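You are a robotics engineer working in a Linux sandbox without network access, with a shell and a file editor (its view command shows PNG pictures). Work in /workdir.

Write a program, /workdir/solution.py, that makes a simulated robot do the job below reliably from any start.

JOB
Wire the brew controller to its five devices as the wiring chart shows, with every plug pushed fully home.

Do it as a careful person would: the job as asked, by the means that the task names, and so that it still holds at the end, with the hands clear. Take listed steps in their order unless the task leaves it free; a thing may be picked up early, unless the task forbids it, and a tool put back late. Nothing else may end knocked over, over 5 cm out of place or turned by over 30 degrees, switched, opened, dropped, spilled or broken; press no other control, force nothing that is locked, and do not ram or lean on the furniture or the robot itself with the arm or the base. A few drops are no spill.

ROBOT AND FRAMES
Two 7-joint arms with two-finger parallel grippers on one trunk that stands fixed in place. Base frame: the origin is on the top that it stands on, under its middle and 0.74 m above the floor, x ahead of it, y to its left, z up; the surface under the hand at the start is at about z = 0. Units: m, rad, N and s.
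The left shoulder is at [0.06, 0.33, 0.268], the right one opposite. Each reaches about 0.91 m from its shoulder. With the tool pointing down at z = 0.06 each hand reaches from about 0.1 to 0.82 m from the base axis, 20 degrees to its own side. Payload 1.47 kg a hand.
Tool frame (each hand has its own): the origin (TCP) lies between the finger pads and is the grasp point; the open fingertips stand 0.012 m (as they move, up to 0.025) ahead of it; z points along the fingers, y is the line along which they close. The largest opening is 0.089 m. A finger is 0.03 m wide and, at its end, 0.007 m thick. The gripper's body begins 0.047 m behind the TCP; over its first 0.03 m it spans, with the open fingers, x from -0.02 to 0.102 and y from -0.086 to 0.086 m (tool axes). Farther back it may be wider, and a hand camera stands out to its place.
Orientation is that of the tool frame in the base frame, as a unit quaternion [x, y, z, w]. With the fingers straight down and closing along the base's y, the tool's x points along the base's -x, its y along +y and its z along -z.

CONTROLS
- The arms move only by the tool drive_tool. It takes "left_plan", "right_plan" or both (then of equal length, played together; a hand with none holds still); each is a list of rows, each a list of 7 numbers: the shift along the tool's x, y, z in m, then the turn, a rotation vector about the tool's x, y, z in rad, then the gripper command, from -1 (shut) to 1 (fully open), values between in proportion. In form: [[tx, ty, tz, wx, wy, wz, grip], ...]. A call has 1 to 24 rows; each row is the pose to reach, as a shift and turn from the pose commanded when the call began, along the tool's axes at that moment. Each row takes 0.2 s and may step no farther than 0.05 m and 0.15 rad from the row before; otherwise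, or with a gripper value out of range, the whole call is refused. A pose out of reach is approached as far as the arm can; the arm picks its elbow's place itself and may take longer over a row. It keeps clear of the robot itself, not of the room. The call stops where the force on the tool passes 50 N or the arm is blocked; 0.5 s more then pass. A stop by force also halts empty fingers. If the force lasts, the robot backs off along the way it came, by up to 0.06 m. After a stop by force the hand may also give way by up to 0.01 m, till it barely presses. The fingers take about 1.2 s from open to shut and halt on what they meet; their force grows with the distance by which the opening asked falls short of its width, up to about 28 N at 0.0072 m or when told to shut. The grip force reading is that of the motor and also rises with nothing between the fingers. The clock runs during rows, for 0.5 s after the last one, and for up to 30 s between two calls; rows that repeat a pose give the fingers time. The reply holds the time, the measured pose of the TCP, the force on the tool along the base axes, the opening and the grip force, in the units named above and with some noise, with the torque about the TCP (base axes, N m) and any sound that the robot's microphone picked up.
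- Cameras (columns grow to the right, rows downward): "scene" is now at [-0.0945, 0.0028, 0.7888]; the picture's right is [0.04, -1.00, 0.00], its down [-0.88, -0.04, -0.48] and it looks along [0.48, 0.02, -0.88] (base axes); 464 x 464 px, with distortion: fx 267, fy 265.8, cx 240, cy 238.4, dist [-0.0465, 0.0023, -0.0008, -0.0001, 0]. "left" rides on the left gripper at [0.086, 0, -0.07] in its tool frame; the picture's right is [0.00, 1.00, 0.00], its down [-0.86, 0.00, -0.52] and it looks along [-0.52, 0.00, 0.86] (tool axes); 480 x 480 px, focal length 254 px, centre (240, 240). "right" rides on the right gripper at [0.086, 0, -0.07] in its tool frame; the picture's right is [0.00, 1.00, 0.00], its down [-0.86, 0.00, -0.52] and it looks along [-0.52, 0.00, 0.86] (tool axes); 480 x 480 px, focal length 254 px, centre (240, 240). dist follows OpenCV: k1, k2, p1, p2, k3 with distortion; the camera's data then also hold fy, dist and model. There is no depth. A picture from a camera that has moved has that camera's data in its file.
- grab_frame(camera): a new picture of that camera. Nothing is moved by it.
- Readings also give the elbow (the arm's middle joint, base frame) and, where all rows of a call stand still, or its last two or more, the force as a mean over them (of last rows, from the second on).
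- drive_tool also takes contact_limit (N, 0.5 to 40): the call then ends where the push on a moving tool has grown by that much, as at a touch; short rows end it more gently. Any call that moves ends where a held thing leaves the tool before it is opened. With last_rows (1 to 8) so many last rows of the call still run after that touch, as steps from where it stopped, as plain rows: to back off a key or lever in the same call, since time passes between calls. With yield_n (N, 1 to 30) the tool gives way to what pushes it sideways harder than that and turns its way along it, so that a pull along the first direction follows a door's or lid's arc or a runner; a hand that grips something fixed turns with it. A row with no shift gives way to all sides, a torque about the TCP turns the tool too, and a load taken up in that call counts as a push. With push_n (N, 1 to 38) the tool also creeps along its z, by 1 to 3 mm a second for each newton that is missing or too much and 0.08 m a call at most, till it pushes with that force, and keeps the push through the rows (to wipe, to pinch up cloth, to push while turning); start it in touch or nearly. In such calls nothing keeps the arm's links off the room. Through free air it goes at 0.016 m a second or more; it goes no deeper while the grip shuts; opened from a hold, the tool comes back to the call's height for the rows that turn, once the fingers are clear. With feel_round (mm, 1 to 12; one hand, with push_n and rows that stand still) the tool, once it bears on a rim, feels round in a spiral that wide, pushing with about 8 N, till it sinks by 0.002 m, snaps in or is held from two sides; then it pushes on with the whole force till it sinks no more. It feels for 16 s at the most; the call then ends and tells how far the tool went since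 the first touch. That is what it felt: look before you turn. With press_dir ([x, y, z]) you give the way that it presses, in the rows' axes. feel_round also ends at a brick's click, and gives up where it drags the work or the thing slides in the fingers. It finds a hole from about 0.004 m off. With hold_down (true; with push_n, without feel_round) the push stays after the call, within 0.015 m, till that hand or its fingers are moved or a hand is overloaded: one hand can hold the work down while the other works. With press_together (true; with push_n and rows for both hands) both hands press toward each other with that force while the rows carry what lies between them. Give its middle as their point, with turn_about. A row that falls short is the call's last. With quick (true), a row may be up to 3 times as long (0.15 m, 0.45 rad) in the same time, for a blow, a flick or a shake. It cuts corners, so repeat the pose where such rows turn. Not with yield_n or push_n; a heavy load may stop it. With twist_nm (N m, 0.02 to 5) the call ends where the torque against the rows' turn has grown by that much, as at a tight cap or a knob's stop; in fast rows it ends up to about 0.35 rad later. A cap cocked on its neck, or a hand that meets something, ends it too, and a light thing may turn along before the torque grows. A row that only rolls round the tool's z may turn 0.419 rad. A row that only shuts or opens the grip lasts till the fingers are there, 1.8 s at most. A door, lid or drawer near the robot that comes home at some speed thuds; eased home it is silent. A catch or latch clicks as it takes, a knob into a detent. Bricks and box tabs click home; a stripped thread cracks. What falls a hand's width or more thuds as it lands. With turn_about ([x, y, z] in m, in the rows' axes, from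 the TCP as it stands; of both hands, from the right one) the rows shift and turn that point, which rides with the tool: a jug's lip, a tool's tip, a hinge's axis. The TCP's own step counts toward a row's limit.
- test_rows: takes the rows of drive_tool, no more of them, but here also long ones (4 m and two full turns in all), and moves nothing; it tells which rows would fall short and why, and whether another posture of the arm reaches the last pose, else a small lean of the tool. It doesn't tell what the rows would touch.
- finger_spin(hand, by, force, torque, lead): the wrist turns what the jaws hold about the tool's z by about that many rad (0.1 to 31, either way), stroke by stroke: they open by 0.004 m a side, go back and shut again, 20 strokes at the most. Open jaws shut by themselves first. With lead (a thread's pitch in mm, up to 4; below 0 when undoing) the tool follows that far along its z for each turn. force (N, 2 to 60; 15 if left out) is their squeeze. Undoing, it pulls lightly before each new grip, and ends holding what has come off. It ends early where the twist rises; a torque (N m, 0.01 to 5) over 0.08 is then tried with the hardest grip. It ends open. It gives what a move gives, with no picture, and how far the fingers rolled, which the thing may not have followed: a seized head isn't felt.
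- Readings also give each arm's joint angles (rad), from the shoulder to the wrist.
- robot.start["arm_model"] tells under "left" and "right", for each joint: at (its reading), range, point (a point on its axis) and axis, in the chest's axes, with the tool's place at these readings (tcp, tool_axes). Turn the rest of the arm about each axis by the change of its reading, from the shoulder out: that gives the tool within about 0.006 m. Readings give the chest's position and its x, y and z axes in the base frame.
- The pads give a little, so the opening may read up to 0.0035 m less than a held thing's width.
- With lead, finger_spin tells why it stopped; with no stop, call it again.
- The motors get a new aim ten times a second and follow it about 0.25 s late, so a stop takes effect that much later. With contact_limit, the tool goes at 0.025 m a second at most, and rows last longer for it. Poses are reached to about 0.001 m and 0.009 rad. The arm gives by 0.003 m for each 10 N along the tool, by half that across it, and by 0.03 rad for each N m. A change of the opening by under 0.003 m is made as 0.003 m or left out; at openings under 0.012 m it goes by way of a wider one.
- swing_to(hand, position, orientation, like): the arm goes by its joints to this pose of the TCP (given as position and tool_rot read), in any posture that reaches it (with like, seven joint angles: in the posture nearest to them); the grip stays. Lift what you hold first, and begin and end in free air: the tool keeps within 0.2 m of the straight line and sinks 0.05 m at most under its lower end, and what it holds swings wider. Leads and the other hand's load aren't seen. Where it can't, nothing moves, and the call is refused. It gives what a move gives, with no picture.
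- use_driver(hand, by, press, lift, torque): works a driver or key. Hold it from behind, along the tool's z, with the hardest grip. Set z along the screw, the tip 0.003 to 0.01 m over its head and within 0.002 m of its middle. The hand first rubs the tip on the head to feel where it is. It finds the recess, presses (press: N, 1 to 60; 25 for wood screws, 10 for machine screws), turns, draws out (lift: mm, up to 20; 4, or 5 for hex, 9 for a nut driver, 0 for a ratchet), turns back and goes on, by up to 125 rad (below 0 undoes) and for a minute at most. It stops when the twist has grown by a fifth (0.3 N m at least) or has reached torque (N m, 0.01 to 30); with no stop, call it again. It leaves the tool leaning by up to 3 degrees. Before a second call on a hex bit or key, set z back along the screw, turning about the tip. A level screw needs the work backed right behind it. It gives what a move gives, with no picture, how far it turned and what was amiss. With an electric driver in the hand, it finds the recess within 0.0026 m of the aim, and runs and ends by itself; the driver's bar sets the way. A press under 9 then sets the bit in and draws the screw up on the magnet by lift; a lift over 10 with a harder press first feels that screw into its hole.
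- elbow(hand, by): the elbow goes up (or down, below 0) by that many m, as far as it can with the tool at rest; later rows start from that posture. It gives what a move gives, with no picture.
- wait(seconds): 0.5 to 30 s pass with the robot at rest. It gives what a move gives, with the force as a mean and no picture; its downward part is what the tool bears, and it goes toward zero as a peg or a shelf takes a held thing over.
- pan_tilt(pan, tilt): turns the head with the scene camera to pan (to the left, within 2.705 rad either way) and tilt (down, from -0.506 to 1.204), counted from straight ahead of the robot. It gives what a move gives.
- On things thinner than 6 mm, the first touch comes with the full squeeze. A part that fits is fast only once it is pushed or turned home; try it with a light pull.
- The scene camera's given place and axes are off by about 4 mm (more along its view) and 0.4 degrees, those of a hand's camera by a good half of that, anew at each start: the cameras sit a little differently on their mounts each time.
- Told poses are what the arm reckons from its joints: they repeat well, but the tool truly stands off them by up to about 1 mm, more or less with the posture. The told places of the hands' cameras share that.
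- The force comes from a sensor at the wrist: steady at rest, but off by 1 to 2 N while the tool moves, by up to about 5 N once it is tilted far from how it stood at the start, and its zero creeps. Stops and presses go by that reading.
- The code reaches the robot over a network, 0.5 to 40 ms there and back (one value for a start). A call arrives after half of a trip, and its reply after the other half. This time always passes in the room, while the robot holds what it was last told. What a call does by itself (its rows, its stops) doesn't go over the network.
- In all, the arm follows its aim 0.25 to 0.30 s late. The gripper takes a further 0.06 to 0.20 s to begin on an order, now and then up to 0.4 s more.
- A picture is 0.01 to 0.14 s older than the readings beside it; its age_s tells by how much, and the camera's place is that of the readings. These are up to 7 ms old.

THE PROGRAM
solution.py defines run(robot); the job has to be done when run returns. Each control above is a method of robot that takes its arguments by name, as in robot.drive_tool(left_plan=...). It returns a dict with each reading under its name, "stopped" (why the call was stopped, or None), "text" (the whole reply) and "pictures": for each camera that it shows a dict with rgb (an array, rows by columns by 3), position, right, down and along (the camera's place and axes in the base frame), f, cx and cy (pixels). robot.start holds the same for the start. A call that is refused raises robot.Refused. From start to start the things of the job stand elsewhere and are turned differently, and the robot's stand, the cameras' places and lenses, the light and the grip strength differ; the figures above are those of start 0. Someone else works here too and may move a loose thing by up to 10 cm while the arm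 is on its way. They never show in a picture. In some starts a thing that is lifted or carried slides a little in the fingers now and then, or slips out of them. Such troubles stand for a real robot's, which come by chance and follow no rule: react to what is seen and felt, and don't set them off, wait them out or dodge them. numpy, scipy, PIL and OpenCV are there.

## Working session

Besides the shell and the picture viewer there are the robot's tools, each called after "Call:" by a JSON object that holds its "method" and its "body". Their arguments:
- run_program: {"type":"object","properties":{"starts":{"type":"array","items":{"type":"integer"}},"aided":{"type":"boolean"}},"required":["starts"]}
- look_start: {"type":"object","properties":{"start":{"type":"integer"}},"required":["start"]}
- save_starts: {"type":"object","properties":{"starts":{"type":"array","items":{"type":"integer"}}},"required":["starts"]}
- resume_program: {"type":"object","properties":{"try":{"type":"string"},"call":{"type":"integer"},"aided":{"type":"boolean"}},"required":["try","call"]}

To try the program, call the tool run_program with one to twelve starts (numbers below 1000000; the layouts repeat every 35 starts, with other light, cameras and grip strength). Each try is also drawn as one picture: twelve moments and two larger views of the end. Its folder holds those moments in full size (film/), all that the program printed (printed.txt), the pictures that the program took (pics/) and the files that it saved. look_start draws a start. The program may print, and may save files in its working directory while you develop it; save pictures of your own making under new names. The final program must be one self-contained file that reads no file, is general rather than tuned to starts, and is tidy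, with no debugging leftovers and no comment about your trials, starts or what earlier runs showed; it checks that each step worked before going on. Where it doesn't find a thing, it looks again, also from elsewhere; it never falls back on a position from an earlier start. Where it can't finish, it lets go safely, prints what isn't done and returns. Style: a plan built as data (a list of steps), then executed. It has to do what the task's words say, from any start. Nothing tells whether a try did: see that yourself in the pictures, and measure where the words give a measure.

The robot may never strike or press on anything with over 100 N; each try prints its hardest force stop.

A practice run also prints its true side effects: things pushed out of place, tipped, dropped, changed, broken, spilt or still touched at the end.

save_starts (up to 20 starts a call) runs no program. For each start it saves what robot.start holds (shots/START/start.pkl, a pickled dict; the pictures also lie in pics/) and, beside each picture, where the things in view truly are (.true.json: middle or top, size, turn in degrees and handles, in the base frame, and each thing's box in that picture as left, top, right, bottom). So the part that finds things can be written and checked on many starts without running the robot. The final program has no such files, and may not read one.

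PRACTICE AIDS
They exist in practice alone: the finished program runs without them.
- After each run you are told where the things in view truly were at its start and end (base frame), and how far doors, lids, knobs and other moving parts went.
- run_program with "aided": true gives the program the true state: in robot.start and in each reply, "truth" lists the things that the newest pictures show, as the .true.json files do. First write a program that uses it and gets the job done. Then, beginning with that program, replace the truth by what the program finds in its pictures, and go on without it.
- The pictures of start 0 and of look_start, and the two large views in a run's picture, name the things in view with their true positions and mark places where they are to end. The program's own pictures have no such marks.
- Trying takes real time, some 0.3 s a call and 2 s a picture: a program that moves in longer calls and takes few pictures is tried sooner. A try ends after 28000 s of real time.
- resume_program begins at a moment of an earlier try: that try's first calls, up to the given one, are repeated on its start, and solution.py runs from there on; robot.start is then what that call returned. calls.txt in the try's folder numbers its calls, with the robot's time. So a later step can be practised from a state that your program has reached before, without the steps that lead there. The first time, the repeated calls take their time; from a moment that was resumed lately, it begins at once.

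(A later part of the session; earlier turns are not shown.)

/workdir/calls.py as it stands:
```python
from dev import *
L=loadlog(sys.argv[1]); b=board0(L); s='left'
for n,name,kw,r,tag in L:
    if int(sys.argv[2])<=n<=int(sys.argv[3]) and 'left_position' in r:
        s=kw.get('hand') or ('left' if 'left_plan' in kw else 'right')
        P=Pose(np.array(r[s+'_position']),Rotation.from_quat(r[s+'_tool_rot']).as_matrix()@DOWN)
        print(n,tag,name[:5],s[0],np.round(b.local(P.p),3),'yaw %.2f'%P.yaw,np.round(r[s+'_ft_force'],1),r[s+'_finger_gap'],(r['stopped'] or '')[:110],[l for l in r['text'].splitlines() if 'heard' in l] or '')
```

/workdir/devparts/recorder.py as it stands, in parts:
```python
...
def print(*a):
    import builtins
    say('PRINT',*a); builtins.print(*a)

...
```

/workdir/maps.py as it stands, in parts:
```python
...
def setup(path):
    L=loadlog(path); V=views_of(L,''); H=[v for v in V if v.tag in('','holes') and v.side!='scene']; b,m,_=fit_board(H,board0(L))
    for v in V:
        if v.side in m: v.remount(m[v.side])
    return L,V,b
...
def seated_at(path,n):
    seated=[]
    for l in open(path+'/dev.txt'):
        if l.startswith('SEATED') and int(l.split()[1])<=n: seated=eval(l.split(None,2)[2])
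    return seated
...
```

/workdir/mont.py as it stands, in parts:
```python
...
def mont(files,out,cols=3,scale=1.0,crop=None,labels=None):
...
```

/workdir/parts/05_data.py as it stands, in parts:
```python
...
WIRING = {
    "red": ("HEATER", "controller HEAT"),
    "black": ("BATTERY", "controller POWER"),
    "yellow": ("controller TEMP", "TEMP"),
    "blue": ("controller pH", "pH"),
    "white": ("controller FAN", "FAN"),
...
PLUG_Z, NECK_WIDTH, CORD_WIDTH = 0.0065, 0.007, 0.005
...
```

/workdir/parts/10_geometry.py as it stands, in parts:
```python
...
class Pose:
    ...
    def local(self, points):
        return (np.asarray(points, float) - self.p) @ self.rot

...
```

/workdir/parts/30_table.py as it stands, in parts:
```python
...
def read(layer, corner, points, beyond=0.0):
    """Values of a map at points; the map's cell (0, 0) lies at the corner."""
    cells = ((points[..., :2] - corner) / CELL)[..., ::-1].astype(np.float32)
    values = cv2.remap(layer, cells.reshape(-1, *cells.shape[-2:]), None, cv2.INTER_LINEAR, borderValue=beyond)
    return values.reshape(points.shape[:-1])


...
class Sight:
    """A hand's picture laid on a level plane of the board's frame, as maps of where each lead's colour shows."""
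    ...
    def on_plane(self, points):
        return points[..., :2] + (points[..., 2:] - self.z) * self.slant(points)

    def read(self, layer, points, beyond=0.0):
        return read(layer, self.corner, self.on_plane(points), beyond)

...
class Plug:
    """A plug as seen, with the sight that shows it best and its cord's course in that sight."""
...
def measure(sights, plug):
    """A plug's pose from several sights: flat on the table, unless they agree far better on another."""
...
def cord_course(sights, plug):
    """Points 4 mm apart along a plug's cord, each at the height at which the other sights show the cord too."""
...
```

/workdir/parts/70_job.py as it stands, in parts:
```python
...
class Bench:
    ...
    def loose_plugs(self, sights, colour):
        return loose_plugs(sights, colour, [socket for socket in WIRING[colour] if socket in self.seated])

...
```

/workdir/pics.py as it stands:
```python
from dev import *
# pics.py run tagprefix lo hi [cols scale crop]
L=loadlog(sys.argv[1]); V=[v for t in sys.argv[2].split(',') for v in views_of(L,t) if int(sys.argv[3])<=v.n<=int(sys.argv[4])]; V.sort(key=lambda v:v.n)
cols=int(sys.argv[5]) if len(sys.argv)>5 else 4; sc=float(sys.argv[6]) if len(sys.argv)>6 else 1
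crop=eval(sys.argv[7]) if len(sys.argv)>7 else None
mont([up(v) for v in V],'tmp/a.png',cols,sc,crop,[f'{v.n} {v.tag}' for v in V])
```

```bash
cd /workdir && for s in 12 13 17; do n=$(tail -n 1 runs/023_start$s/calls.txt | awk '{print $1}' | tr -dc 0-9); echo start $s $n; python calls.py runs/023_start$s $((n-16)) $((n+2)) | cut -c1-220; done
```

```text
start 12 401
385 push drive r [-0.028 -0.074  0.063] yaw -0.00 [-8.7 -2.   4.1] 0.0168  
386 push drive r [-0.028 -0.074  0.063] yaw 0.01 [-12.1  -1.7   5.7] 0.0168  
387 push drive r [-0.028 -0.074  0.064] yaw 0.00 [-15.   -1.4   5.4] 0.0168  
388 push drive r [-0.026 -0.074  0.065] yaw -0.00 [-13.9  -1.    5.2] 0.0168  
389 push drive r [-0.026 -0.074  0.064] yaw 0.00 [-15.   -1.3   4.7] 0.0168  
390 push drive r [-0.026 -0.074  0.064] yaw 0.00 [-17.7   0.1   5. ] 0.0168  
391 push drive r [-0.023 -0.074  0.063] yaw 0.00 [-12.9   0.8   0.2] 0.0168  ['heard: snap']
392 push drive r [-0.023 -0.074  0.063] yaw -0.00 [-16.3  -0.9   1.2] 0.0168  
393 push drive r [-0.023 -0.074  0.063] yaw 0.00 [-20.2  -0.1   2.4] 0.0168  
394 push drive r [-0.023 -0.074  0.063] yaw 0.00 [-12.1   1.5  -1.5] 0.0168  
395 push drive r [-0.023 -0.074  0.063] yaw 0.00 [-5.6  2.6 -4.4] 0.0168  
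396 push drive r [-0.023 -0.074  0.063] yaw -0.00 [-2.4  1.9 -6.1] 0.0168  
397 push drive r [-0.023 -0.074  0.063] yaw -0.00 [-4.8  0.4 -1.5] 0.0168  
398 letgo drive r [-0.023 -0.074  0.062] yaw -0.00 [-0.1  0.5 -0.4] 0.026  
399 letgo drive r [-0.021 -0.074  0.071] yaw -0.01 [-2.3  0.1 -0.9] 0.026 stopped in row 2 (right hand): the force on the tool changed by as much as was asked; the commanded pose now l 
400 letgo drive r [-0.022 -0.074  0.075] yaw -0.01 [-3.4  0.8  0.4] 0.026 stopped in row 2 (right hand): the force on the tool changed by as much as was asked; the commanded pose now l 
401 letgo drive r [-0.074 -0.074  0.075] yaw -0.01 [ 0.   0.6 -0.2] 0.026  
start 13 515
500 close yellow swing r [-0.173 -0.164  0.18 ] yaw -0.26 [-0.5  0.5 -0.1] 0.016  
501 close yellow drive r [-0.173 -0.164  0.15 ] yaw -0.27 [-0.4  0.1  0.3] 0.0189  
502 close yellow drive r [-0.173 -0.164  0.15 ] yaw -0.27 [-0.6  0.3  0.4] 0.0189  
504 take drive r [-0.158 -0.168  0.11 ] yaw -0.26 [-0.4  0.3  0.2] 0.0189  
505 take drive r [-0.158 -0.168  0.11 ] yaw -0.26 [-0.7  0.6 -0.1] 0.0189  
506 take drive r [-0.158 -0.167  0.028] yaw -0.26 [-0.3  0.3  0.5] 0.0189  
507 take drive r [-0.17  -0.165  0.03 ] yaw -0.26 [-0.1 -1.5  3.9] 0.0189 stopped in row 2 (right hand): the force on the tool changed by as much as was asked; the commanded pose now l 
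508 take drive r [-0.17  -0.165  0.03 ] yaw -0.26 [-0.1  0.2  3.1] 0.0192  
509 take drive r [-0.169 -0.164  0.031] yaw -0.26 [-0.3  1.2  3.9] 0.0127  
510 take drive r [-0.174 -0.165  0.03 ] yaw -0.26 [-0.7 -1.1  4.5] 0.0127 stopped in row 1 (right hand): the force on the tool changed by as much as was asked; the commanded pose now l 
511 letgo drive r [-0.175 -0.165  0.03 ] yaw -0.26 [0.2 0.  0.2] 0.022  
512 letgo drive r [-0.172 -0.164  0.118] yaw -0.26 [ 2.8 -1.4 -1.1] 0.022 stopped in row 6 (right hand): the force on the tool changed by as much as was asked; the commanded pose now l 
513 letgo drive r [-0.171 -0.165  0.128] yaw -0.26 [ 6.1 -1.7 -2.3] 0.022 stopped in row 2 (right hand): the force on the tool changed by as much as was asked; the commanded pose now l 
514 letgo drive r [-0.172 -0.164  0.12 ] yaw -0.26 [ 4.1 -1.9 -1.2] 0.022  
515 letgo drive r [-0.17  -0.163  0.12 ] yaw -0.25 [ 6.3  4.5 -2.8] 0.0696  
start 17 993
977 close yellow swing r [-0.098 -0.235  0.225] yaw 0.23 [-1.   0.7  0.6] 0.0156  
978 close yellow drive r [-0.098 -0.234  0.224] yaw 0.22 [-1.   0.5  0.7] 0.0156  
979 close yellow drive r [-0.098 -0.234  0.224] yaw 0.22 [-1.1  0.4  0.6] 0.0156  
981 take drive r [-0.098 -0.234  0.11 ] yaw 0.27 [-1.1  0.4  0.7] 0.0156  
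982 take drive r [-0.098 -0.234  0.11 ] yaw 0.27 [-1.   0.5  0.7] 0.0156  
983 take drive r [-0.098 -0.235  0.03 ] yaw 0.27 [-0.9  0.4  0.8] 0.0156  
984 take drive r [-0.098 -0.235  0.03 ] yaw 0.27 [-1.2  0.4  0.7] 0.0036  
985 take drive r [-0.151 -0.249  0.032] yaw 0.27 [1.2 0.  0.9] 0.0036  
986 take drive r [-0.151 -0.251  0.09 ] yaw 0.27 [ 2.3 -0.1 -0.7] 0.0036  
987 lay drive r [-0.108 -0.163  0.09 ] yaw -0.02 [-0.8 -0.4  0.1] 0.0036  
988 lay drive r [-0.165 -0.181  0.03 ] yaw -0.02 [0.  0.1 1.6] 0.0036 stopped in row 8 (right hand): the force on the tool changed by as much as was asked; the commanded pose now l 
989 letgo drive r [-0.165 -0.181  0.03 ] yaw -0.02 [-1.1  0.4  0.7] 0.0133  
990 letgo drive r [-0.164 -0.182  0.12 ] yaw -0.01 [ 1.1 -0.6 -0.6] 0.0137 stopped in row 6 (right hand): the force on the tool changed by as much as was asked; the commanded pose now l 
991 letgo drive r [-0.162 -0.182  0.136] yaw -0.02 [ 3.9 -1.9 -2.1] 0.0137 stopped in row 3 (right hand): the force on the tool changed by as much as was asked; the commanded pose now l 
992 letgo drive r [-0.165 -0.181  0.12 ] yaw -0.02 [-0.1  0.4  0.4] 0.0137  
993 letgo drive r [-0.163 -0.182  0.12 ] yaw -0.02 [ 5.2  1.5 -2.7] 0.0696  
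```

```bash
cd /workdir && ls runs/023_start0 runs/023_start0/film; cat mont.py; python - <<'E'
import cv2,glob
from mont import *
ims=[];lab=[]
for s in (0,13,17):
    fs=sorted(glob.glob(f'runs/023_start{s}/film/*'))
    for f in fs[-2:]:
        ims.append(cv2.imread(f)); lab.append(f[9:]); print(f,ims[-1].shape)
E
```

```text
runs/023_start0:
calls.txt
dev.txt
film
film.png
log.pkl
pics
printed.txt
solution.py

runs/023_start0/film:
00_0s.png
01_38s.png
02_62s.png
03_98s.png
04_144s.png
05_213s.png
06_266s.png
07_379s.png
08_488s.png
09_687s.png
10_802s.png
11_899s.png
import sys,cv2,numpy as np
def mont(files,out,cols=3,scale=1.0,crop=None,labels=None):
    ims=[]
    for i,f in enumerate(files):
        im=cv2.imread(f) if isinstance(f,str) else f
        if crop: im=im[crop[1]:crop[3],crop[0]:crop[2]]
        im=cv2.resize(im,None,fx=scale,fy=scale,interpolation=cv2.INTER_CUBIC)
        if labels: cv2.putText(im,str(labels[i]),(4,16),cv2.FONT_HERSHEY_SIMPLEX,0.55,(0,255,255),2)
        ims.append(im)
    h=max(i.shape[0] for i in ims); w=max(i.shape[1] for i in ims)
    rows=(len(ims)+cols-1)//cols
    M=np.zeros((rows*h,cols*w,3),np.uint8)
    for k,i in enumerate(ims):
        M[(k//cols)*h:(k//cols)*h+i.shape[0],(k%cols)*w:(k%cols)*w+i.shape[1]]=i
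    cv2.imwrite(out,M)
runs/023_start0/film/10_802s.png (400, 640, 3)
runs/023_start0/film/11_899s.png (400, 640, 3)
runs/023_start13/film/10_731s.png (400, 640, 3)
runs/023_start13/film/11_840s.png (400, 640, 3)
runs/023_start17/film/10_1344s.png (400, 640, 3)
runs/023_start17/film/11_1620s.png (400, 640, 3)
```

```bash
cd /workdir && python - <<'E'
import cv2,glob
from mont import *
ims=[]
for s in (0,13,17):
    im=cv2.imread(f'runs/023_start{s}/film.png'); print(im.shape)
    h=im.shape[0]
    ims.append(im[int(h*0.58):])
mont(ims,'tmp/a.png',1,0.9)
E
```

```text
(1000, 1280, 3)
(1000, 1280, 3)
(1000, 1280, 3)
```

View /workdir/tmp/a.png

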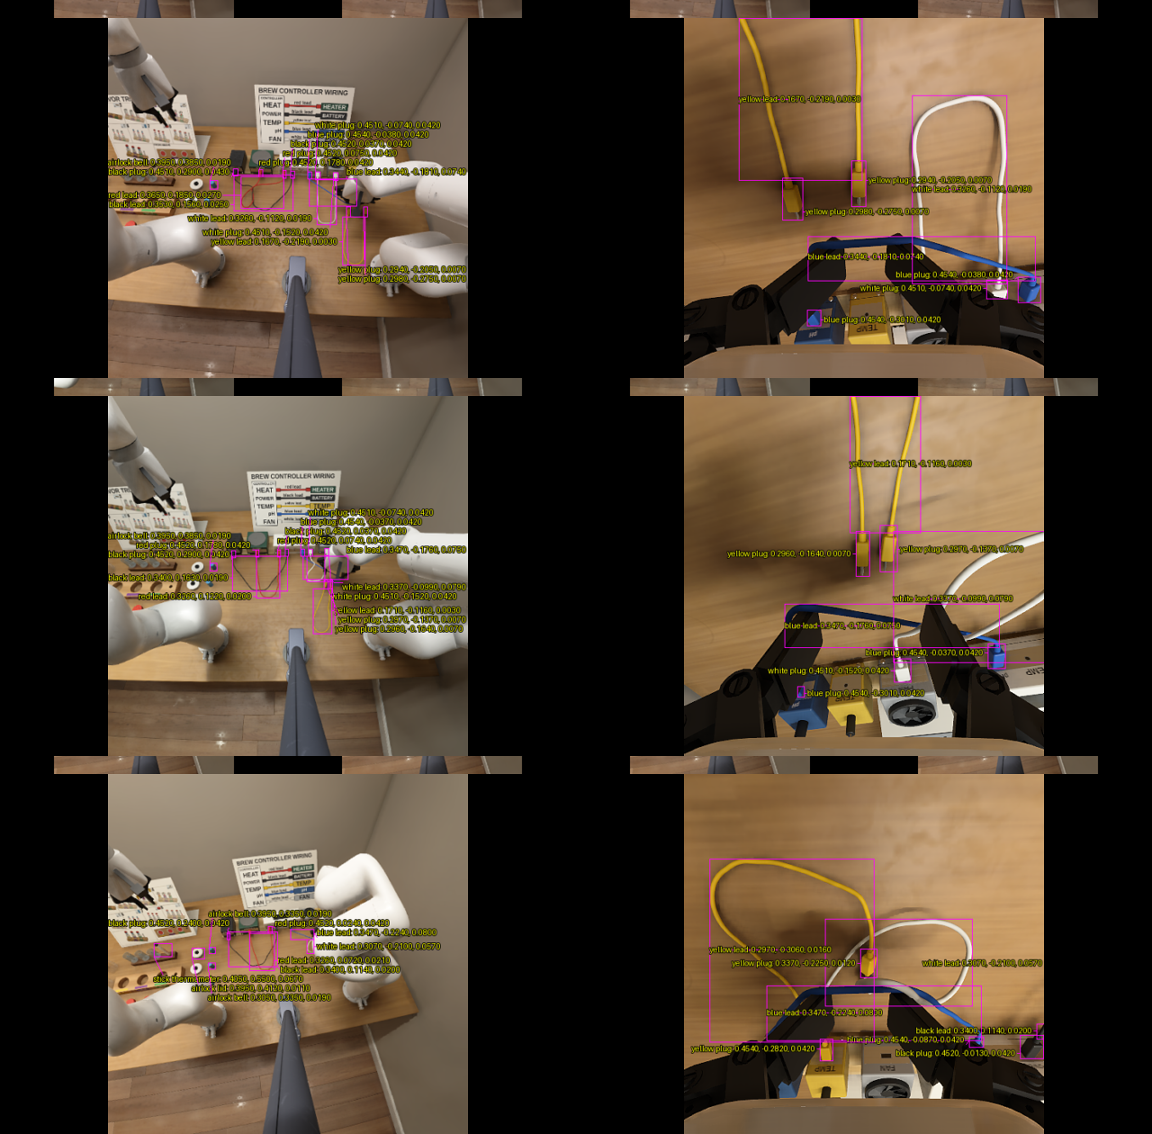

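```bash
cd /workdir && python pics.py runs/023_start17 side,close 585 616 3 1.0; grep -n "white" runs/023_start17/dev.txt | head -20; sed -n 1,22p runs/023_start17/dev.txt | cut -c1-200
```

```text
2:== 38 white controller FAN [-0.0503, -0.108] -0.42  unseen []
4:  seen white 0.86 tilt 89 err [-1.3, -1.4, 2.5] 0
90:== 588 white controller FAN [-0.0191, -0.158] 0.92  unseen []
92:  seen white 0.89 tilt 90 err [2.6, 0.5, -0.5] -1
94:== 615 white controller FAN [-0.0186, -0.1582] 0.92  unseen []
96:== 644 white controller FAN [-0.0184, -0.1579] 0.92  unseen []
98:  seen white 0.89 tilt 90 err [2.4, 0.6, -0.5] 0
100:== 672 white controller FAN [-0.0185, -0.1583] 0.91  unseen []
102:== 701 white controller FAN [-0.0189, -0.1582] 0.92  unseen []
104:  seen white 0.88 tilt 90 err [2.6, 0.5, -0.5] 0
106:== 729 white controller FAN [-0.0184, -0.1582] 0.92  unseen []
108:== 758 white controller FAN [-0.0188, -0.1583] 0.92  unseen []
110:  seen white 0.88 tilt 90 err [2.5, 0.4, -0.5] -1
112:== 786 white controller FAN [-0.0186, -0.1582] 0.92  unseen []
114:  seen white 0.89 tilt 90 err [2.6, 0.6, -0.5] 0
118:== 844 white controller FAN [-0.0186, -0.1581] 0.92  unseen []
120:  seen white 0.89 tilt 90 err [2.4, 0.6, -0.5] 0
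122:== 872 white controller FAN [-0.0185, -0.1583] 0.91  unseen []
124:  seen white 0.88 tilt 90 err [2.3, 0.5, -0.5] -1
board 0.7599 [0.4637, -0.0506, 0.0] -0.0003 15
== 38 white controller FAN [-0.0503, -0.108] -0.42  unseen []
  choose 46 right cost 0.15 mess 0.00 grip -0.021    pitch -0.06 to None
  seen white 0.86 tilt 89 err [-1.3, -1.4, 2.5] 0
  choose 50 right cost 0.07 mess 0.00 grip -0.023    pitch -0.20 to None
  gap 0.0168 [0.0003, 0.0001, -0.0]
   touch [1.1, -0.1, -0.9] [-0.6, 0.1, 0.4] [-0.5, 0.1, -1.8] 
   felt [2.5, 0.2, -0.9] [-2.4, 0.1, -0.9] [-6.4, -3.0, -3.7] 
   pushed [6.8, 0.6, -3.8] [-0.1, 4.7, 0.0] [-38.3, 0.1, -0.5] 
PRINT Trying anew: the plug doesn't go home.
== 97 yellow TEMP [-0.0586, -0.337] -0.31  unseen []
  choose 112 right cost 0.77 mess 0.00 grip -0.020     to None
  seen yellow 0.82 tilt 90 err [-1.1, 0.1, -0.5] 0
  choose 116 right cost 0.73 mess 0.00 grip -0.020     to None
  gap 0.0133 [-0.0002, 0.0, -0.0004]
   touch [3.3, 1.0, 0.1] [-0.1, -0.1, 0.0] [1.9, -0.3, -0.2] 
   felt [9.3, 1.0, -0.3] [1.4, 3.0, -1.0] [-1.7, -0.2, -0.3] 
   pushed [14.3, 0.7, -0.1] [-0.2, 0.4, -0.1] [-25.4, 0.4, 5.1] ['heard: snap']
SEATED 146 ['TEMP']
== 160 blue controller pH [-0.0501, 0.0116] 0.1  unseen []
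  choose 167 right cost 0.13 mess 0.00 grip -0.020     to None
  seen blue 0.85 tilt 90 err [-1.2, -0.9, -0.5] 0
```

View /workdir/tmp/a.png

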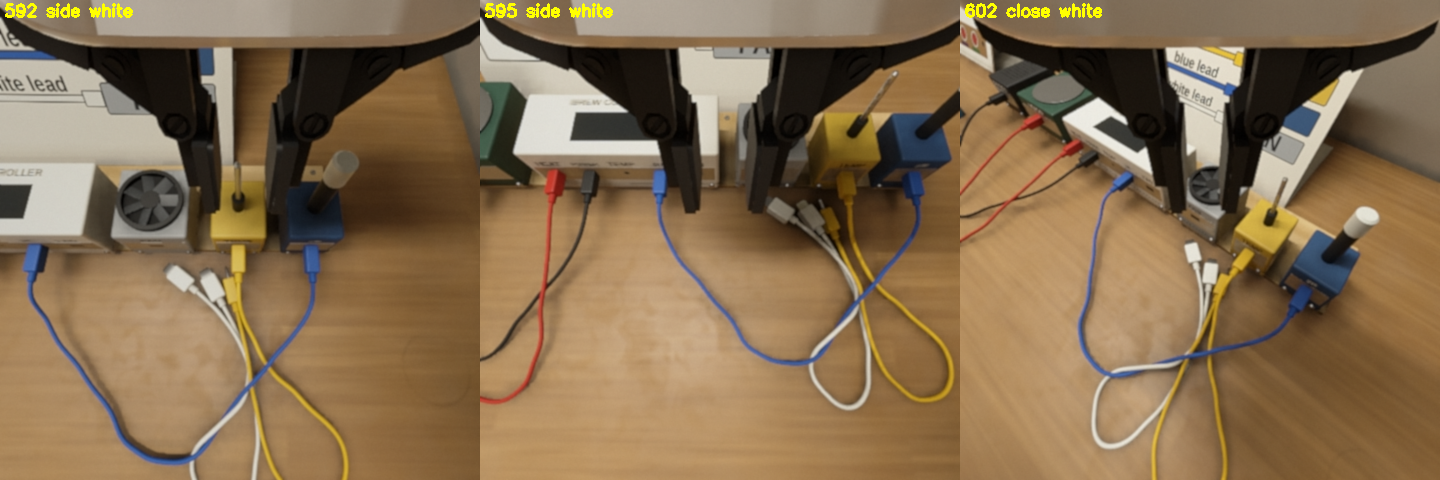

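```bash
cd /workdir && python - <<'E'
import glob,re
for path in sorted(glob.glob('runs/02[0-3]_*/dev.txt')):
    L=open(path).read().split('\n')
    for i,l in enumerate(L):
        if l.startswith('  seen'):
            tilt=int(re.search(r'tilt (\d+)',l).group(1)); nx=L[i+1]
            m=re.search(r'pitch (-?[0-9.]+)',nx); p=float(m.group(1)) if m else 0
            if (abs(p)>0.06 or abs(90-tilt)>3) and 'choose' in nx:
                res=[x for x in L[i+2:i+8]]
                out=''
                for x in res:
                    if x.startswith(('SEATED','PRINT','  seen')): out=x[:60] if x.startswith('PRINT') else x[:6]; break
                print(path[5:-8],l.split()[1],l.split()[2],'true %d est %d'%(90-tilt,round(p*57.3)),l[l.index('err'):],'shift' if 'None' not in nx else '',out)
E
```

```text
020_start0 blue 0.82 true 11 est 0 err [-0.1, 0.5, -2.6] 1 shift PRINT Trying anew: stopped in row 2 (left hand): the force o
020_start0 black 0.75 true 9 est 0 err [-0.1, -0.9, -1.6] 1  SEATED
020_start0 blue 0.75 true 33 est -52 err [-7.7, 1.0, 4.6] -7 shift PRINT Trying anew: the fingers don't hold the lead as they s
020_start0 blue 0.77 true 33 est -59 err [-11.3, 1.3, 5.0] -5 shift PRINT Trying anew: the fingers don't hold the lead as they s
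020_start5 yellow 0.77 true 12 est -15 err [-1.0, 0.3, -0.2] 0  SEATED
020_start6 blue 0.86 true 6 est 0 err [-0.3, 0.0, -1.5] 1  SEATED
022_start0 blue 0.8 true 33 est -59 err [-13.5, 1.8, 4.8] -8 shift SEATED
022_start0 blue 0.83 true 21 est -19 err [-1.3, -0.7, -0.2] 1  PRINT Trying anew: the plug doesn't go home.
022_start0 black 0.79 true 8 est 0 err [-0.4, -0.6, -1.6] 1  SEATED
022_start0 blue 0.85 true 13 est -13 err [-0.4, 0.4, -0.1] -1  SEATED
023_start0 black 0.75 true 21 est -19 err [-0.6, -0.5, -1.4] 2  SEATED
023_start11 black 0.72 true 6 est 0 err [1.4, -0.3, -1.5] 2  SEATED
023_start12 white 0.81 true 9 est 0 err [1.8, -0.2, -1.5] 1  PRINT Traceback (most recent call last):
023_start15 blue 0.83 true 12 est 0 err [0.5, -0.5, -2.4] 1 shift SEATED
023_start15 blue 0.85 true 10 est 0 err [0.4, 0.2, -1.4] 1  PRINT Trying anew: the plug doesn't go home.
023_start15 blue 0.82 true 11 est 0 err [0.4, -0.7, -2.4] 1  SEATED
023_start17 white 0.86 true 1 est -11 err [-1.3, -1.4, 2.5] 0  PRINT Trying anew: the plug doesn't go home.
023_start17 yellow 0.8 true 10 est -13 err [-1.4, -0.3, 0.2] 0  PRINT Trying anew: the fingers can't get down round the lead
023_start17 yellow 0.37 true 5 est 2 err [53.5, -10.6, 4.0] -163  PRINT Trying anew: the fingers don't hold the lead as they s
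023_start17 yellow 0.58 true 5 est 0 err [-0.1, 0.7, -0.5] 0 shift   seen
023_start17 yellow 0.64 true 5 est 0 err [0.1, 0.4, -0.5] 1 shift PRINT Traceback (most recent call last):
023_start19 yellow 0.71 true 4 est 0 err [-0.5, 0.0, -0.4] 1  SEATED
```

```bash
cd /workdir && python pics.py runs/023_start17 side,close,ready 38 96 4 1.0; python calls.py runs/023_start17 51 96 | cut -c1-130 | awk 'NR<14 || NR>28'
```

```text
51 take drive r [-0.069 -0.099  0.11 ] yaw -0.42 [0.1 0.  0. ] 0.0283  
52 take drive r [-0.069 -0.1    0.11 ] yaw -0.42 [0.1 0.  0. ] 0.0283  
53 take drive r [-0.069 -0.099  0.028] yaw -0.42 [ 0.1 -0.4 -0.4] 0.0283  
54 take drive r [-0.069 -0.099  0.028] yaw -0.42 [-0.1 -0.5 -0.3] 0.0168  
55 take drive r [-0.092 -0.089  0.03 ] yaw -0.42 [ 0.  -0.5 -0.1] 0.0168  
56 take drive r [-0.092 -0.089  0.09 ] yaw -0.42 [-0.4 -0.6 -0.5] 0.0168  
57 carry drive r [-0.058 -0.074  0.088] yaw -0.00 [-0.7 -0.7 -0.5] 0.0168  
58 carry drive r [-0.044 -0.074  0.058] yaw -0.01 [-0.3 -0.5 -0.3] 0.0168  
59 carry drive r [-0.044 -0.074  0.058] yaw 0.00 [-0.1 -0.5 -0.3] 0.0168  
60 carry drive r [-0.043 -0.074  0.058] yaw 0.00 [-0.4 -0.4 -0.2] 0.0168  
61 carry drive r [-0.044 -0.075  0.058] yaw -0.00 [ 0.  -0.2  0.1] 0.0168  
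62 carry drive r [-0.045 -0.073  0.058] yaw -0.01 [-0.3 -0.2  0. ] 0.0168  
64 push drive r [-0.034 -0.074  0.057] yaw 0.01 [-0.8 -0.1 -1.8] 0.0168 stopped in row 7 (right hand): the force on the tool chang
80 push drive r [-0.026 -0.073  0.056] yaw -0.01 [-9.1  0.5 -6.8] 0.0172  
81 push drive r [-0.026 -0.073  0.056] yaw -0.02 [-8.5 -0.5 -4.3] 0.0172  
82 push drive r [-0.041 -0.072  0.06 ] yaw -0.02 [ 0.1 -0.6 -0.2] 0.0172  
83 push drive r [-0.061 -0.072  0.09 ] yaw -0.02 [-0.2 -0.9 -0.4] 0.0172  
84 lay drive r [-0.068 -0.1    0.091] yaw -0.42 [ 0.  -0.3 -0.4] 0.0172  
85 lay drive r [-0.069 -0.099  0.03 ] yaw -0.42 [ 0.  -0.5  0. ] 0.0172  
86 letgo drive r [-0.069 -0.099  0.03 ] yaw -0.42 [-0.1 -0.5  0.1] 0.026  
87 letgo drive r [-0.07  -0.099  0.27 ] yaw -0.42 [ 0.  -0.9  0. ] 0.026  
88 survey swing r [-0.029 -0.25   0.24 ] yaw -0.00 [ 0.  -0.5 -0.7] 0.026  
89 survey drive r [-0.029 -0.25   0.24 ] yaw -0.00 [ 0.1 -0.4  0. ] 0.026  
91 survey swing r [-0.031 -0.001  0.24 ] yaw -0.00 [-0.3 -0.3 -0.3] 0.026  
92 survey drive r [-0.032  0.     0.24 ] yaw -0.00 [-0.1 -0.8 -0.3] 0.026  
94 survey swing r [-0.069 -0.234  0.388] yaw -0.51 [ 0.1 -0.4 -0.3] 0.026  
95 survey swing l [-0.034  0.251  0.241] yaw 0.00 [-0.5 -0.2 -0.3] 0.0888  
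96 survey drive l [-0.033  0.25   0.24 ] yaw 0.00 [-0.4 -0.1 -0.3] 0.0888  
```

View /workdir/tmp/a.png

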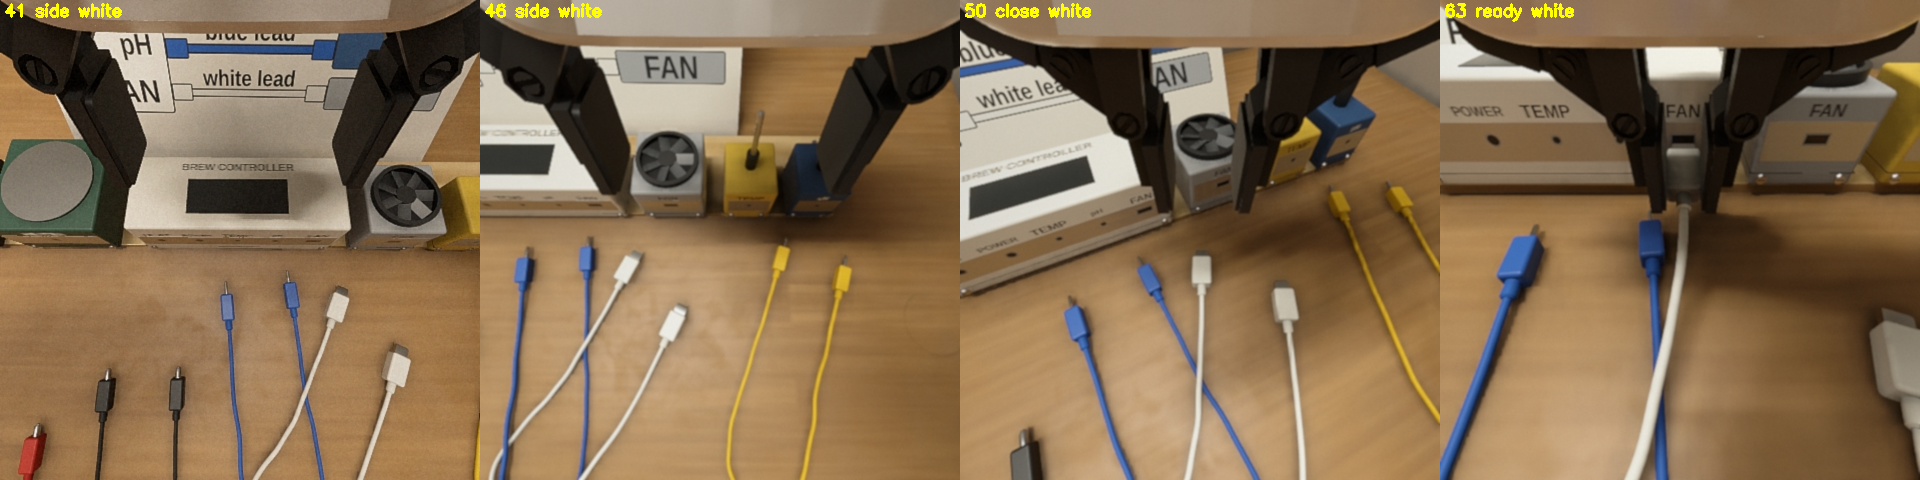

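```bash
cd /workdir && cat maps.py dev.py | head -80; cat > t46.py <<'E'
from maps import *
import glob,re
rows=[]
for path in sorted(glob.glob('runs/020_*')+glob.glob('runs/023_*')):
    L,V,b=setup(path); T={n:r.get('truth') for n,name,kw,r,tag in L}
    for line in open(path+'/dev.txt'):
        if not line.startswith('== ') or 'HALF' in line: continue
        n=int(line.split()[1])
        ks=[i for i,v in enumerate(V) if v.n>n and v.tag.startswith('side')]
        if not ks: continue
        k=ks[0]; colour=V[k].tag.split()[1]; vs=V[k:k+3]
        if len(vs)<3 or not vs[2].tag.startswith('close'): continue
        at=np.array(eval(line[line.index('['):line.index(']')+1]))
        seated=seated_at(path,n); S=[Sight(v,b) for v in vs]
        P=loose_plugs(S[:2],colour,[s for s in WIRING[colour] if s in seated])
        if not P: continue
        plug=min(P,key=lambda p:np.linalg.norm(p.pose.p[:2]-at)); plug=measure(S,measure(S[:2],plug))
        tt=[t for t in T[vs[2].n] if t['name']==colour+' plug']
        if not tt: continue
        t=min(tt,key=lambda t:np.linalg.norm(b.local(t['centre'])-plug.middle))
        flat=Plug(colour,np.r_[plug.sight.on_plane(plug.middle),PLUG_Z,plug.fit[3],0],0,plug.sight)
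        C=cord_course(S,plug)
        rows.append((path,n,colour,90-t['tilt'],b.local(t['centre'])[2],plug.fit,C[:8,2]))
        print(path[5:],n,colour,'true',90-t['tilt'],'z %.1f'%(1000*b.local(t['centre'])[2]),'est',round(plug.fit[4]*57.3),'z %.1f'%(1000*plug.fit[2]),np.round(C[:8,2]*1000).astype(int).tolist(),flush=True)
E
timeout 570 python t46.py > tmp/t46.txt 2>&1; wc -l tmp/t46.txt; awk '$5>2 || $9!=0' tmp/t46.txt
```

```text
from dev import *
def setup(path):
    L=loadlog(path); V=views_of(L,''); H=[v for v in V if v.tag in('','holes') and v.side!='scene']; b,m,_=fit_board(H,board0(L))
    for v in V:
        if v.side in m: v.remount(m[v.side])
    return L,V,b
def surveys(V):
    S=[]; 
    for k,v in enumerate(V):
        if v.tag=='survey':
            if k and V[k-1].tag=='survey' and len(S[-1])<3: S[-1].append(v)
            else: S.append([v])
    return S
def seated_at(path,n):
    seated=[]
    for l in open(path+'/dev.txt'):
        if l.startswith('SEATED') and int(l.split()[1])<=n: seated=eval(l.split(None,2)[2])
    return seated
def photo(views,b,T):
    im=np.zeros((*T.SIZE,3),np.uint8); best=np.full(T.SIZE,9.)
    for v in views:
        px=v.project(b.at(T.cells)); e=b.local(v.eye.p); st=np.linalg.norm(T.cells[...,:2]-e[:2],axis=-1)/e[2]; ok=v.shows(px)&(px[...,1]<258)&(st<best)
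        im[ok]=bgr(v.sample(px,method=cv2.INTER_CUBIC))[ok]; best[ok]=st[ok]
    return im[::-1,::-1].copy()
if __name__=='__main__':
    path=sys.argv[1]; L,V,b=setup(path); S=surveys(V); ims=[]; lab=[]; mode=sys.argv[2]
    for n in sys.argv[3:]:
        if n=='all': sel=S
        else: sel=[min(S,key=lambda s:abs(s[-1].n-int(n)))]
        for s in sel:
            T=TopView(s,b); seated=seated_at(path,s[-1].n)
            if 'p' in mode: ims.append(photo(s,b,T)[20:340,30:860]); lab.append(s[-1].n)
            if 'm' in mode: ims.append(draw_top(T,[p for c in WIRING for p in T.plugs(c,[k for k in WIRING[c] if k in seated])])[20:340,30:860]); lab.append(s[-1].n)
    mont(ims,'tmp/a.png',2 if len(ims)<9 else 3,1.1 if len(ims)<9 else 0.7,labels=lab)
import glob,pickle,json,time,sys
say=dev_error=dev_choice=dev_state=lambda *a:None
exec(''.join(open(f).read() for f in sorted(glob.glob('/workdir/parts/*.py'))))
from mont import mont
def start(i): return pickle.load(open(f'/workdir/shots/{i}/start.pkl','rb'))
def truth(i):
    return json.load(open(f'/workdir/shots/{i}/pics/000_scene.true.json'))['things']
def loadlog(path):
    if isinstance(path,int): path=glob.glob('/workdir/runs/%03d_*'%path)[0]
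    L=pickle.load(open(path+'/log.pkl','rb'))
    for n,name,kw,r,tag in L:
        for c,p in (r.get('pictures') or {}).items(): p['rgb']=cv2.imdecode(p['rgb'],1)
    return L
def bgr(rgb): return np.ascontiguousarray(np.clip(rgb,0,255).astype(np.uint8)[:,:,::-1])
np.set_printoptions(precision=4,suppress=True,linewidth=160)
def views_of(L,tagstart):
    out=[]
    for n,name,kw,r,tag in L:
        if 'left_position' in r: last=r
        if name=='grab_frame' and tag.startswith(tagstart):
            c=kw['camera']
            tool=Pose(np.array(last[c+'_position']),Rotation.from_quat(last[c+'_tool_rot']).as_matrix()@DOWN) if c!='scene' else None
            v=View(r['pictures'][c],c,tool); v.tag=tag; v.n=n; v.reply=r; v.last=last; out.append(v)
    return out
def board0(L): return find_board([View(p) for p in L[0][3]['pictures'].values()])[0]
def ortho(v,board,z=0.005,res=0.001,x=(-0.36,0.04),y=(-0.42,0.44)):
    P=board.at(mesh(np.arange(x[1],x[0],-res),np.arange(y[1],y[0],-res),z)[:,:,0]); px=v.project(P)
    return bgr(v.sample(px,method=cv2.INTER_CUBIC)*v.shows(px)[...,None])
def up(v): return bgr(v.rgb)[::-1,::-1].copy()
COL={'red':(0,0,255),'black':(60,60,60),'yellow':(0,220,255),'blue':(255,80,0),'white':(255,255,255)}
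def draw_top(T,plugs=(),s=1.0):
    im=np.zeros((*T.SIZE,3),np.float32); im[T.seen]=(90,140,120)
    for c,m in T.shares.items(): im=im*(1-m[...,None])+m[...,None]*np.array(COL[c])
    im=cv2.resize(im.astype(np.uint8)[::-1,::-1].copy(),None,fx=s,fy=s)
    def px(P): c=(np.asarray(P)[...,:2]-T.CORNER)/T.CELL; return np.round((np.stack([T.SIZE[1]-0.5-c[...,1],T.SIZE[0]-0.5-c[...,0]],-1)*s-0.5)*16).astype(np.int32)
    for p in plugs:
        k=kind_of(p.colour); w=k.width/2
        cv2.polylines(im,[px(p.pose.at([(0,w,0),(-BODY,w,0),(-BODY,-w,0),(0,-w,0),(0,0,0),(k.tip,0,0),(0,0,0)]))],True,(255,0,255),1,cv2.LINE_AA,4)
        if len(p.cord): cv2.polylines(im,[px(p.cord)],False,(255,0,255),1,cv2.LINE_AA,4)
        cv2.putText(im,'%.2f'%p.score,tuple((px(p.pose.p)//16+(8,0)).tolist()),0,0.4,(0,0,0),1)
    return im
def true_pose(t,board):
    kind=kind_of(t['name'].split()[0])
    return board.inverse()@placed(*t['centre'],np.radians(t['yaw']+90))@placed(t['size'][2]/2-kind.tip,0,0)
196 tmp/t46.txt
020_start0 514 blue true 11 z 9.1 est 0 z 6.5 [9, 11, 13, 13, 15, 17, 19, 19]
020_start0 781 black true 3 z 7.1 est 0 z 6.5 [7, 7, 7, 7, 7, 7, 7, 7]
020_start0 803 black true 3 z 7.1 est 0 z 6.5 [5, 5, 5, 5, 5, 5, 5, 5]
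020_start0 835 black true 9 z 8.1 est 0 z 6.5 [11, 13, 13, 13, 15, 15, 15, 15]
020_start0 954 blue true 33 z 14.1 est -52 z 24.9 [29, 25, 25, 25, 25, 27, 29, 31]
020_start0 983 blue true 33 z 14.1 est -59 z 28.4 [45, 41, 37, 35, 35, 35, 35, 35]
020_start0 1013 blue true 33 z 15.1 est -60 z 30.7 [51, 49, 45, 41, 41, 41, 41, 41]
020_start0 1036 blue true 33 z 15.1 est -60 z 29.9 [51, 49, 47, 43, 43, 43, 43, 43]
020_start0 1059 blue true 33 z 15.1 est -59 z 29.2 [47, 43, 37, 37, 37, 37, 37, 37]
020_start0 1082 blue true 33 z 15.1 est -60 z 30.3 [53, 51, 47, 43, 43, 43, 43, 43]
020_start0 1105 blue true 33 z 15.1 est -60 z 28.2 [49, 47, 45, 41, 41, 41, 41, 41]
020_start0 1128 blue true 33 z 15.1 est -59 z 29.7 [53, 53, 49, 45, 45, 45, 45, 45]
020_start0 1151 blue true 33 z 15.1 est -58 z 29.9 [19, 21, 23, 25, 27, 29, 31, 33]
020_start0 1174 blue true 33 z 15.1 est -60 z 29.2 [51, 49, 45, 41, 41, 41, 41, 41]
020_start5 652 yellow true 12 z 9.0 est -15 z 9.7 [17, 19, 21, 21, 21, 21, 21, 19]
020_start6 312 blue true 6 z 8.0 est 0 z 6.5 [9, 11, 11, 11, 11, 13, 13, 13]
023_start0 404 black true 3 z 7.1 est 0 z 6.5 [7, 7, 7, 7, 7, 7, 7, 7]
023_start0 436 black true 21 z 11.1 est -19 z 10.1 [21, 23, 25, 25, 27, 29, 29, 31]
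023_start11 490 black true 3 z 7.0 est 0 z 6.5 [9, 9, 11, 11, 11, 11, 11, 11]
023_start11 520 black true 3 z 7.0 est 0 z 6.5 [7, 9, 9, 9, 9, 11, 11, 11]
023_start11 588 black true 6 z 8.0 est 0 z 6.5 [9, 9, 11, 11, 11, 11, 11, 11]
023_start12 358 white true 9 z 8.0 est 0 z 6.5 [11, 13, 13, 13, 13, 13, 13, 13]
023_start13 375 white true 3 z 7.0 est 0 z 6.5 [9, 9, 9, 11, 11, 11, 11, 11]
023_start15 224 blue true 12 z 8.9 est 0 z 6.5 [11, 13, 15, 17, 17, 17, 17, 19]
023_start15 255 blue true 10 z 7.9 est 0 z 6.5 [9, 11, 13, 13, 13, 15, 15, 15]
023_start15 353 blue true 11 z 8.9 est 0 z 6.5 [11, 13, 15, 15, 15, 17, 17, 17]
023_start17 38 white true 1 z 7.0 est -11 z 9.9 [13, 11, 11, 11, 11, 11, 11, 11]
023_start17 288 yellow true 10 z 8.0 est -13 z 9.0 [15, 15, 17, 17, 19, 19, 21, 21]
023_start17 909 yellow true 5 z 7.0 est 2 z 12.9 [29, 31, 31, 33, 35, 37, 39, 41]
023_start17 954 yellow true 5 z 7.0 est 0 z 6.5 [9, 9, 9, 9, 9, 11, 11, 12]
023_start19 301 yellow true 4 z 6.9 est 0 z 6.5 [7, 7, 7, 7, 7, 7, 7, 9]
```

```bash
cd /workdir && cat > t47.py <<'E'
import re,numpy as np
R=[]
for l in open('tmp/t46.txt'):
    w=l.split(); c=eval(l[l.index('['):]); 
    if len(c)>=5: R.append((int(w[4]),int(w[8]),np.mean(c[2:5]),np.mean(c[1:4]),w[2],l))
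for t in sorted({r[0] for r in R}):
    a=np.array([r[2] for r in R if r[0]==t]); print(t,len(a),a.min().round(1),a.mean().round(1),a.max().round(1))
E
python t47.py; awk '$5<=2' tmp/t46.txt | sort -t'[' -k2 -n | tail -8
```

```text
-3 1 5.0 5.0 5.0
0 158 2.0 5.3 8.3
1 4 5.7 7.7 11.0
2 3 7.0 7.0 7.0
3 6 5.0 8.2 11.0
4 1 7.0 7.0 7.0
5 2 9.0 21.0 33.0
6 2 11.0 11.0 11.0
9 2 13.0 13.3 13.7
10 2 13.0 15.3 17.7
11 2 13.7 14.3 15.0
12 2 16.3 18.7 21.0
21 1 25.7 25.7 25.7
33 10 25.0 38.5 46.3
023_start19 414 blue true 0 z 6.9 est 0 z 6.5 [7, 7, 7, 7, 7, 5, 5, 5]
023_start19 447 blue true 0 z 6.9 est 0 z 6.5 [7, 5, 5, 5, 5, 5, 5, 2]
023_start19 541 black true 0 z 6.9 est 0 z 6.5 [7, 5, 5, 5, 5, 5, 2, 2]
020_start5 609 yellow true 0 z 7.0 est 0 z 6.5 [9, 7, 7, 7, 7, 7, 7, 7]
020_start6 506 white true 0 z 7.0 est 0 z 6.5 [9, 9, 9, 9, 7, 7, 7, 7]
023_start0 152 white true 0 z 7.1 est 0 z 6.5 [9, 7, 7, 7, 7, 7, 5, 5]
023_start0 487 yellow true 0 z 7.1 est 0 z 6.5 [9, 9, 7, 5, 5, 5, 5, 5]
023_start17 38 white true 1 z 7.0 est -11 z 9.9 [13, 11, 11, 11, 11, 11, 11, 11]
```

```bash
cd /workdir && awk '$5<=3 && $7>7.6' tmp/t46.txt; cp -r parts old/parts_v3; cat > t48.py <<'E'
# cache of (sights' views, rough plug, truth) for testing measure()
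from maps import *
import glob,re
rows=[]
for path in sorted(glob.glob('runs/020_*')+glob.glob('runs/022_*')+glob.glob('runs/023_*')):
    try: L,V,b=setup(path)
    except Exception as e: print(path,e); continue
    T={n:r.get('truth') for n,name,kw,r,tag in L}
    for line in open(path+'/dev.txt'):
        if not line.startswith('== ') or 'HALF' in line: continue
        n=int(line.split()[1])
        ks=[i for i,v in enumerate(V) if v.n>n and v.tag.startswith('side')]
        if not ks: continue
        k=ks[0]; colour=V[k].tag.split()[1]; vs=V[k:k+3]
        if len(vs)<3 or not vs[2].tag.startswith('close'): continue
        at=np.array(eval(line[line.index('['):line.index(']')+1]))
        seated=seated_at(path,n); S=[Sight(v,b) for v in vs[:2]]
        P=loose_plugs(S[:2],colour,[s for s in WIRING[colour] if s in seated])
        if not P: continue
        plug=min(P,key=lambda p:np.linalg.norm(p.pose.p[:2]-at))
        tt=[t for t in T[vs[2].n] if t['name']==colour+' plug']
        if not tt: continue
        t=min(tt,key=lambda t:np.linalg.norm(b.local(t['centre'])-plug.middle))
        pics=[(dict(v.reply['pictures'][v.side],rgb=np.asarray(v.rgb,np.uint8)),v.side,v.eye.p,v.eye.rot) for v in vs]
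        rows.append(dict(path=path[5:],n=n,colour=colour,pics=pics,board=(b.p,b.rot),fit=plug.fit,k=S.index(plug.sight),t=t,seated=seated))
pickle.dump(rows,open('tmp/cases.pkl','wb')); print(len(rows))
E
timeout 570 python t48.py
```

```text
201
```

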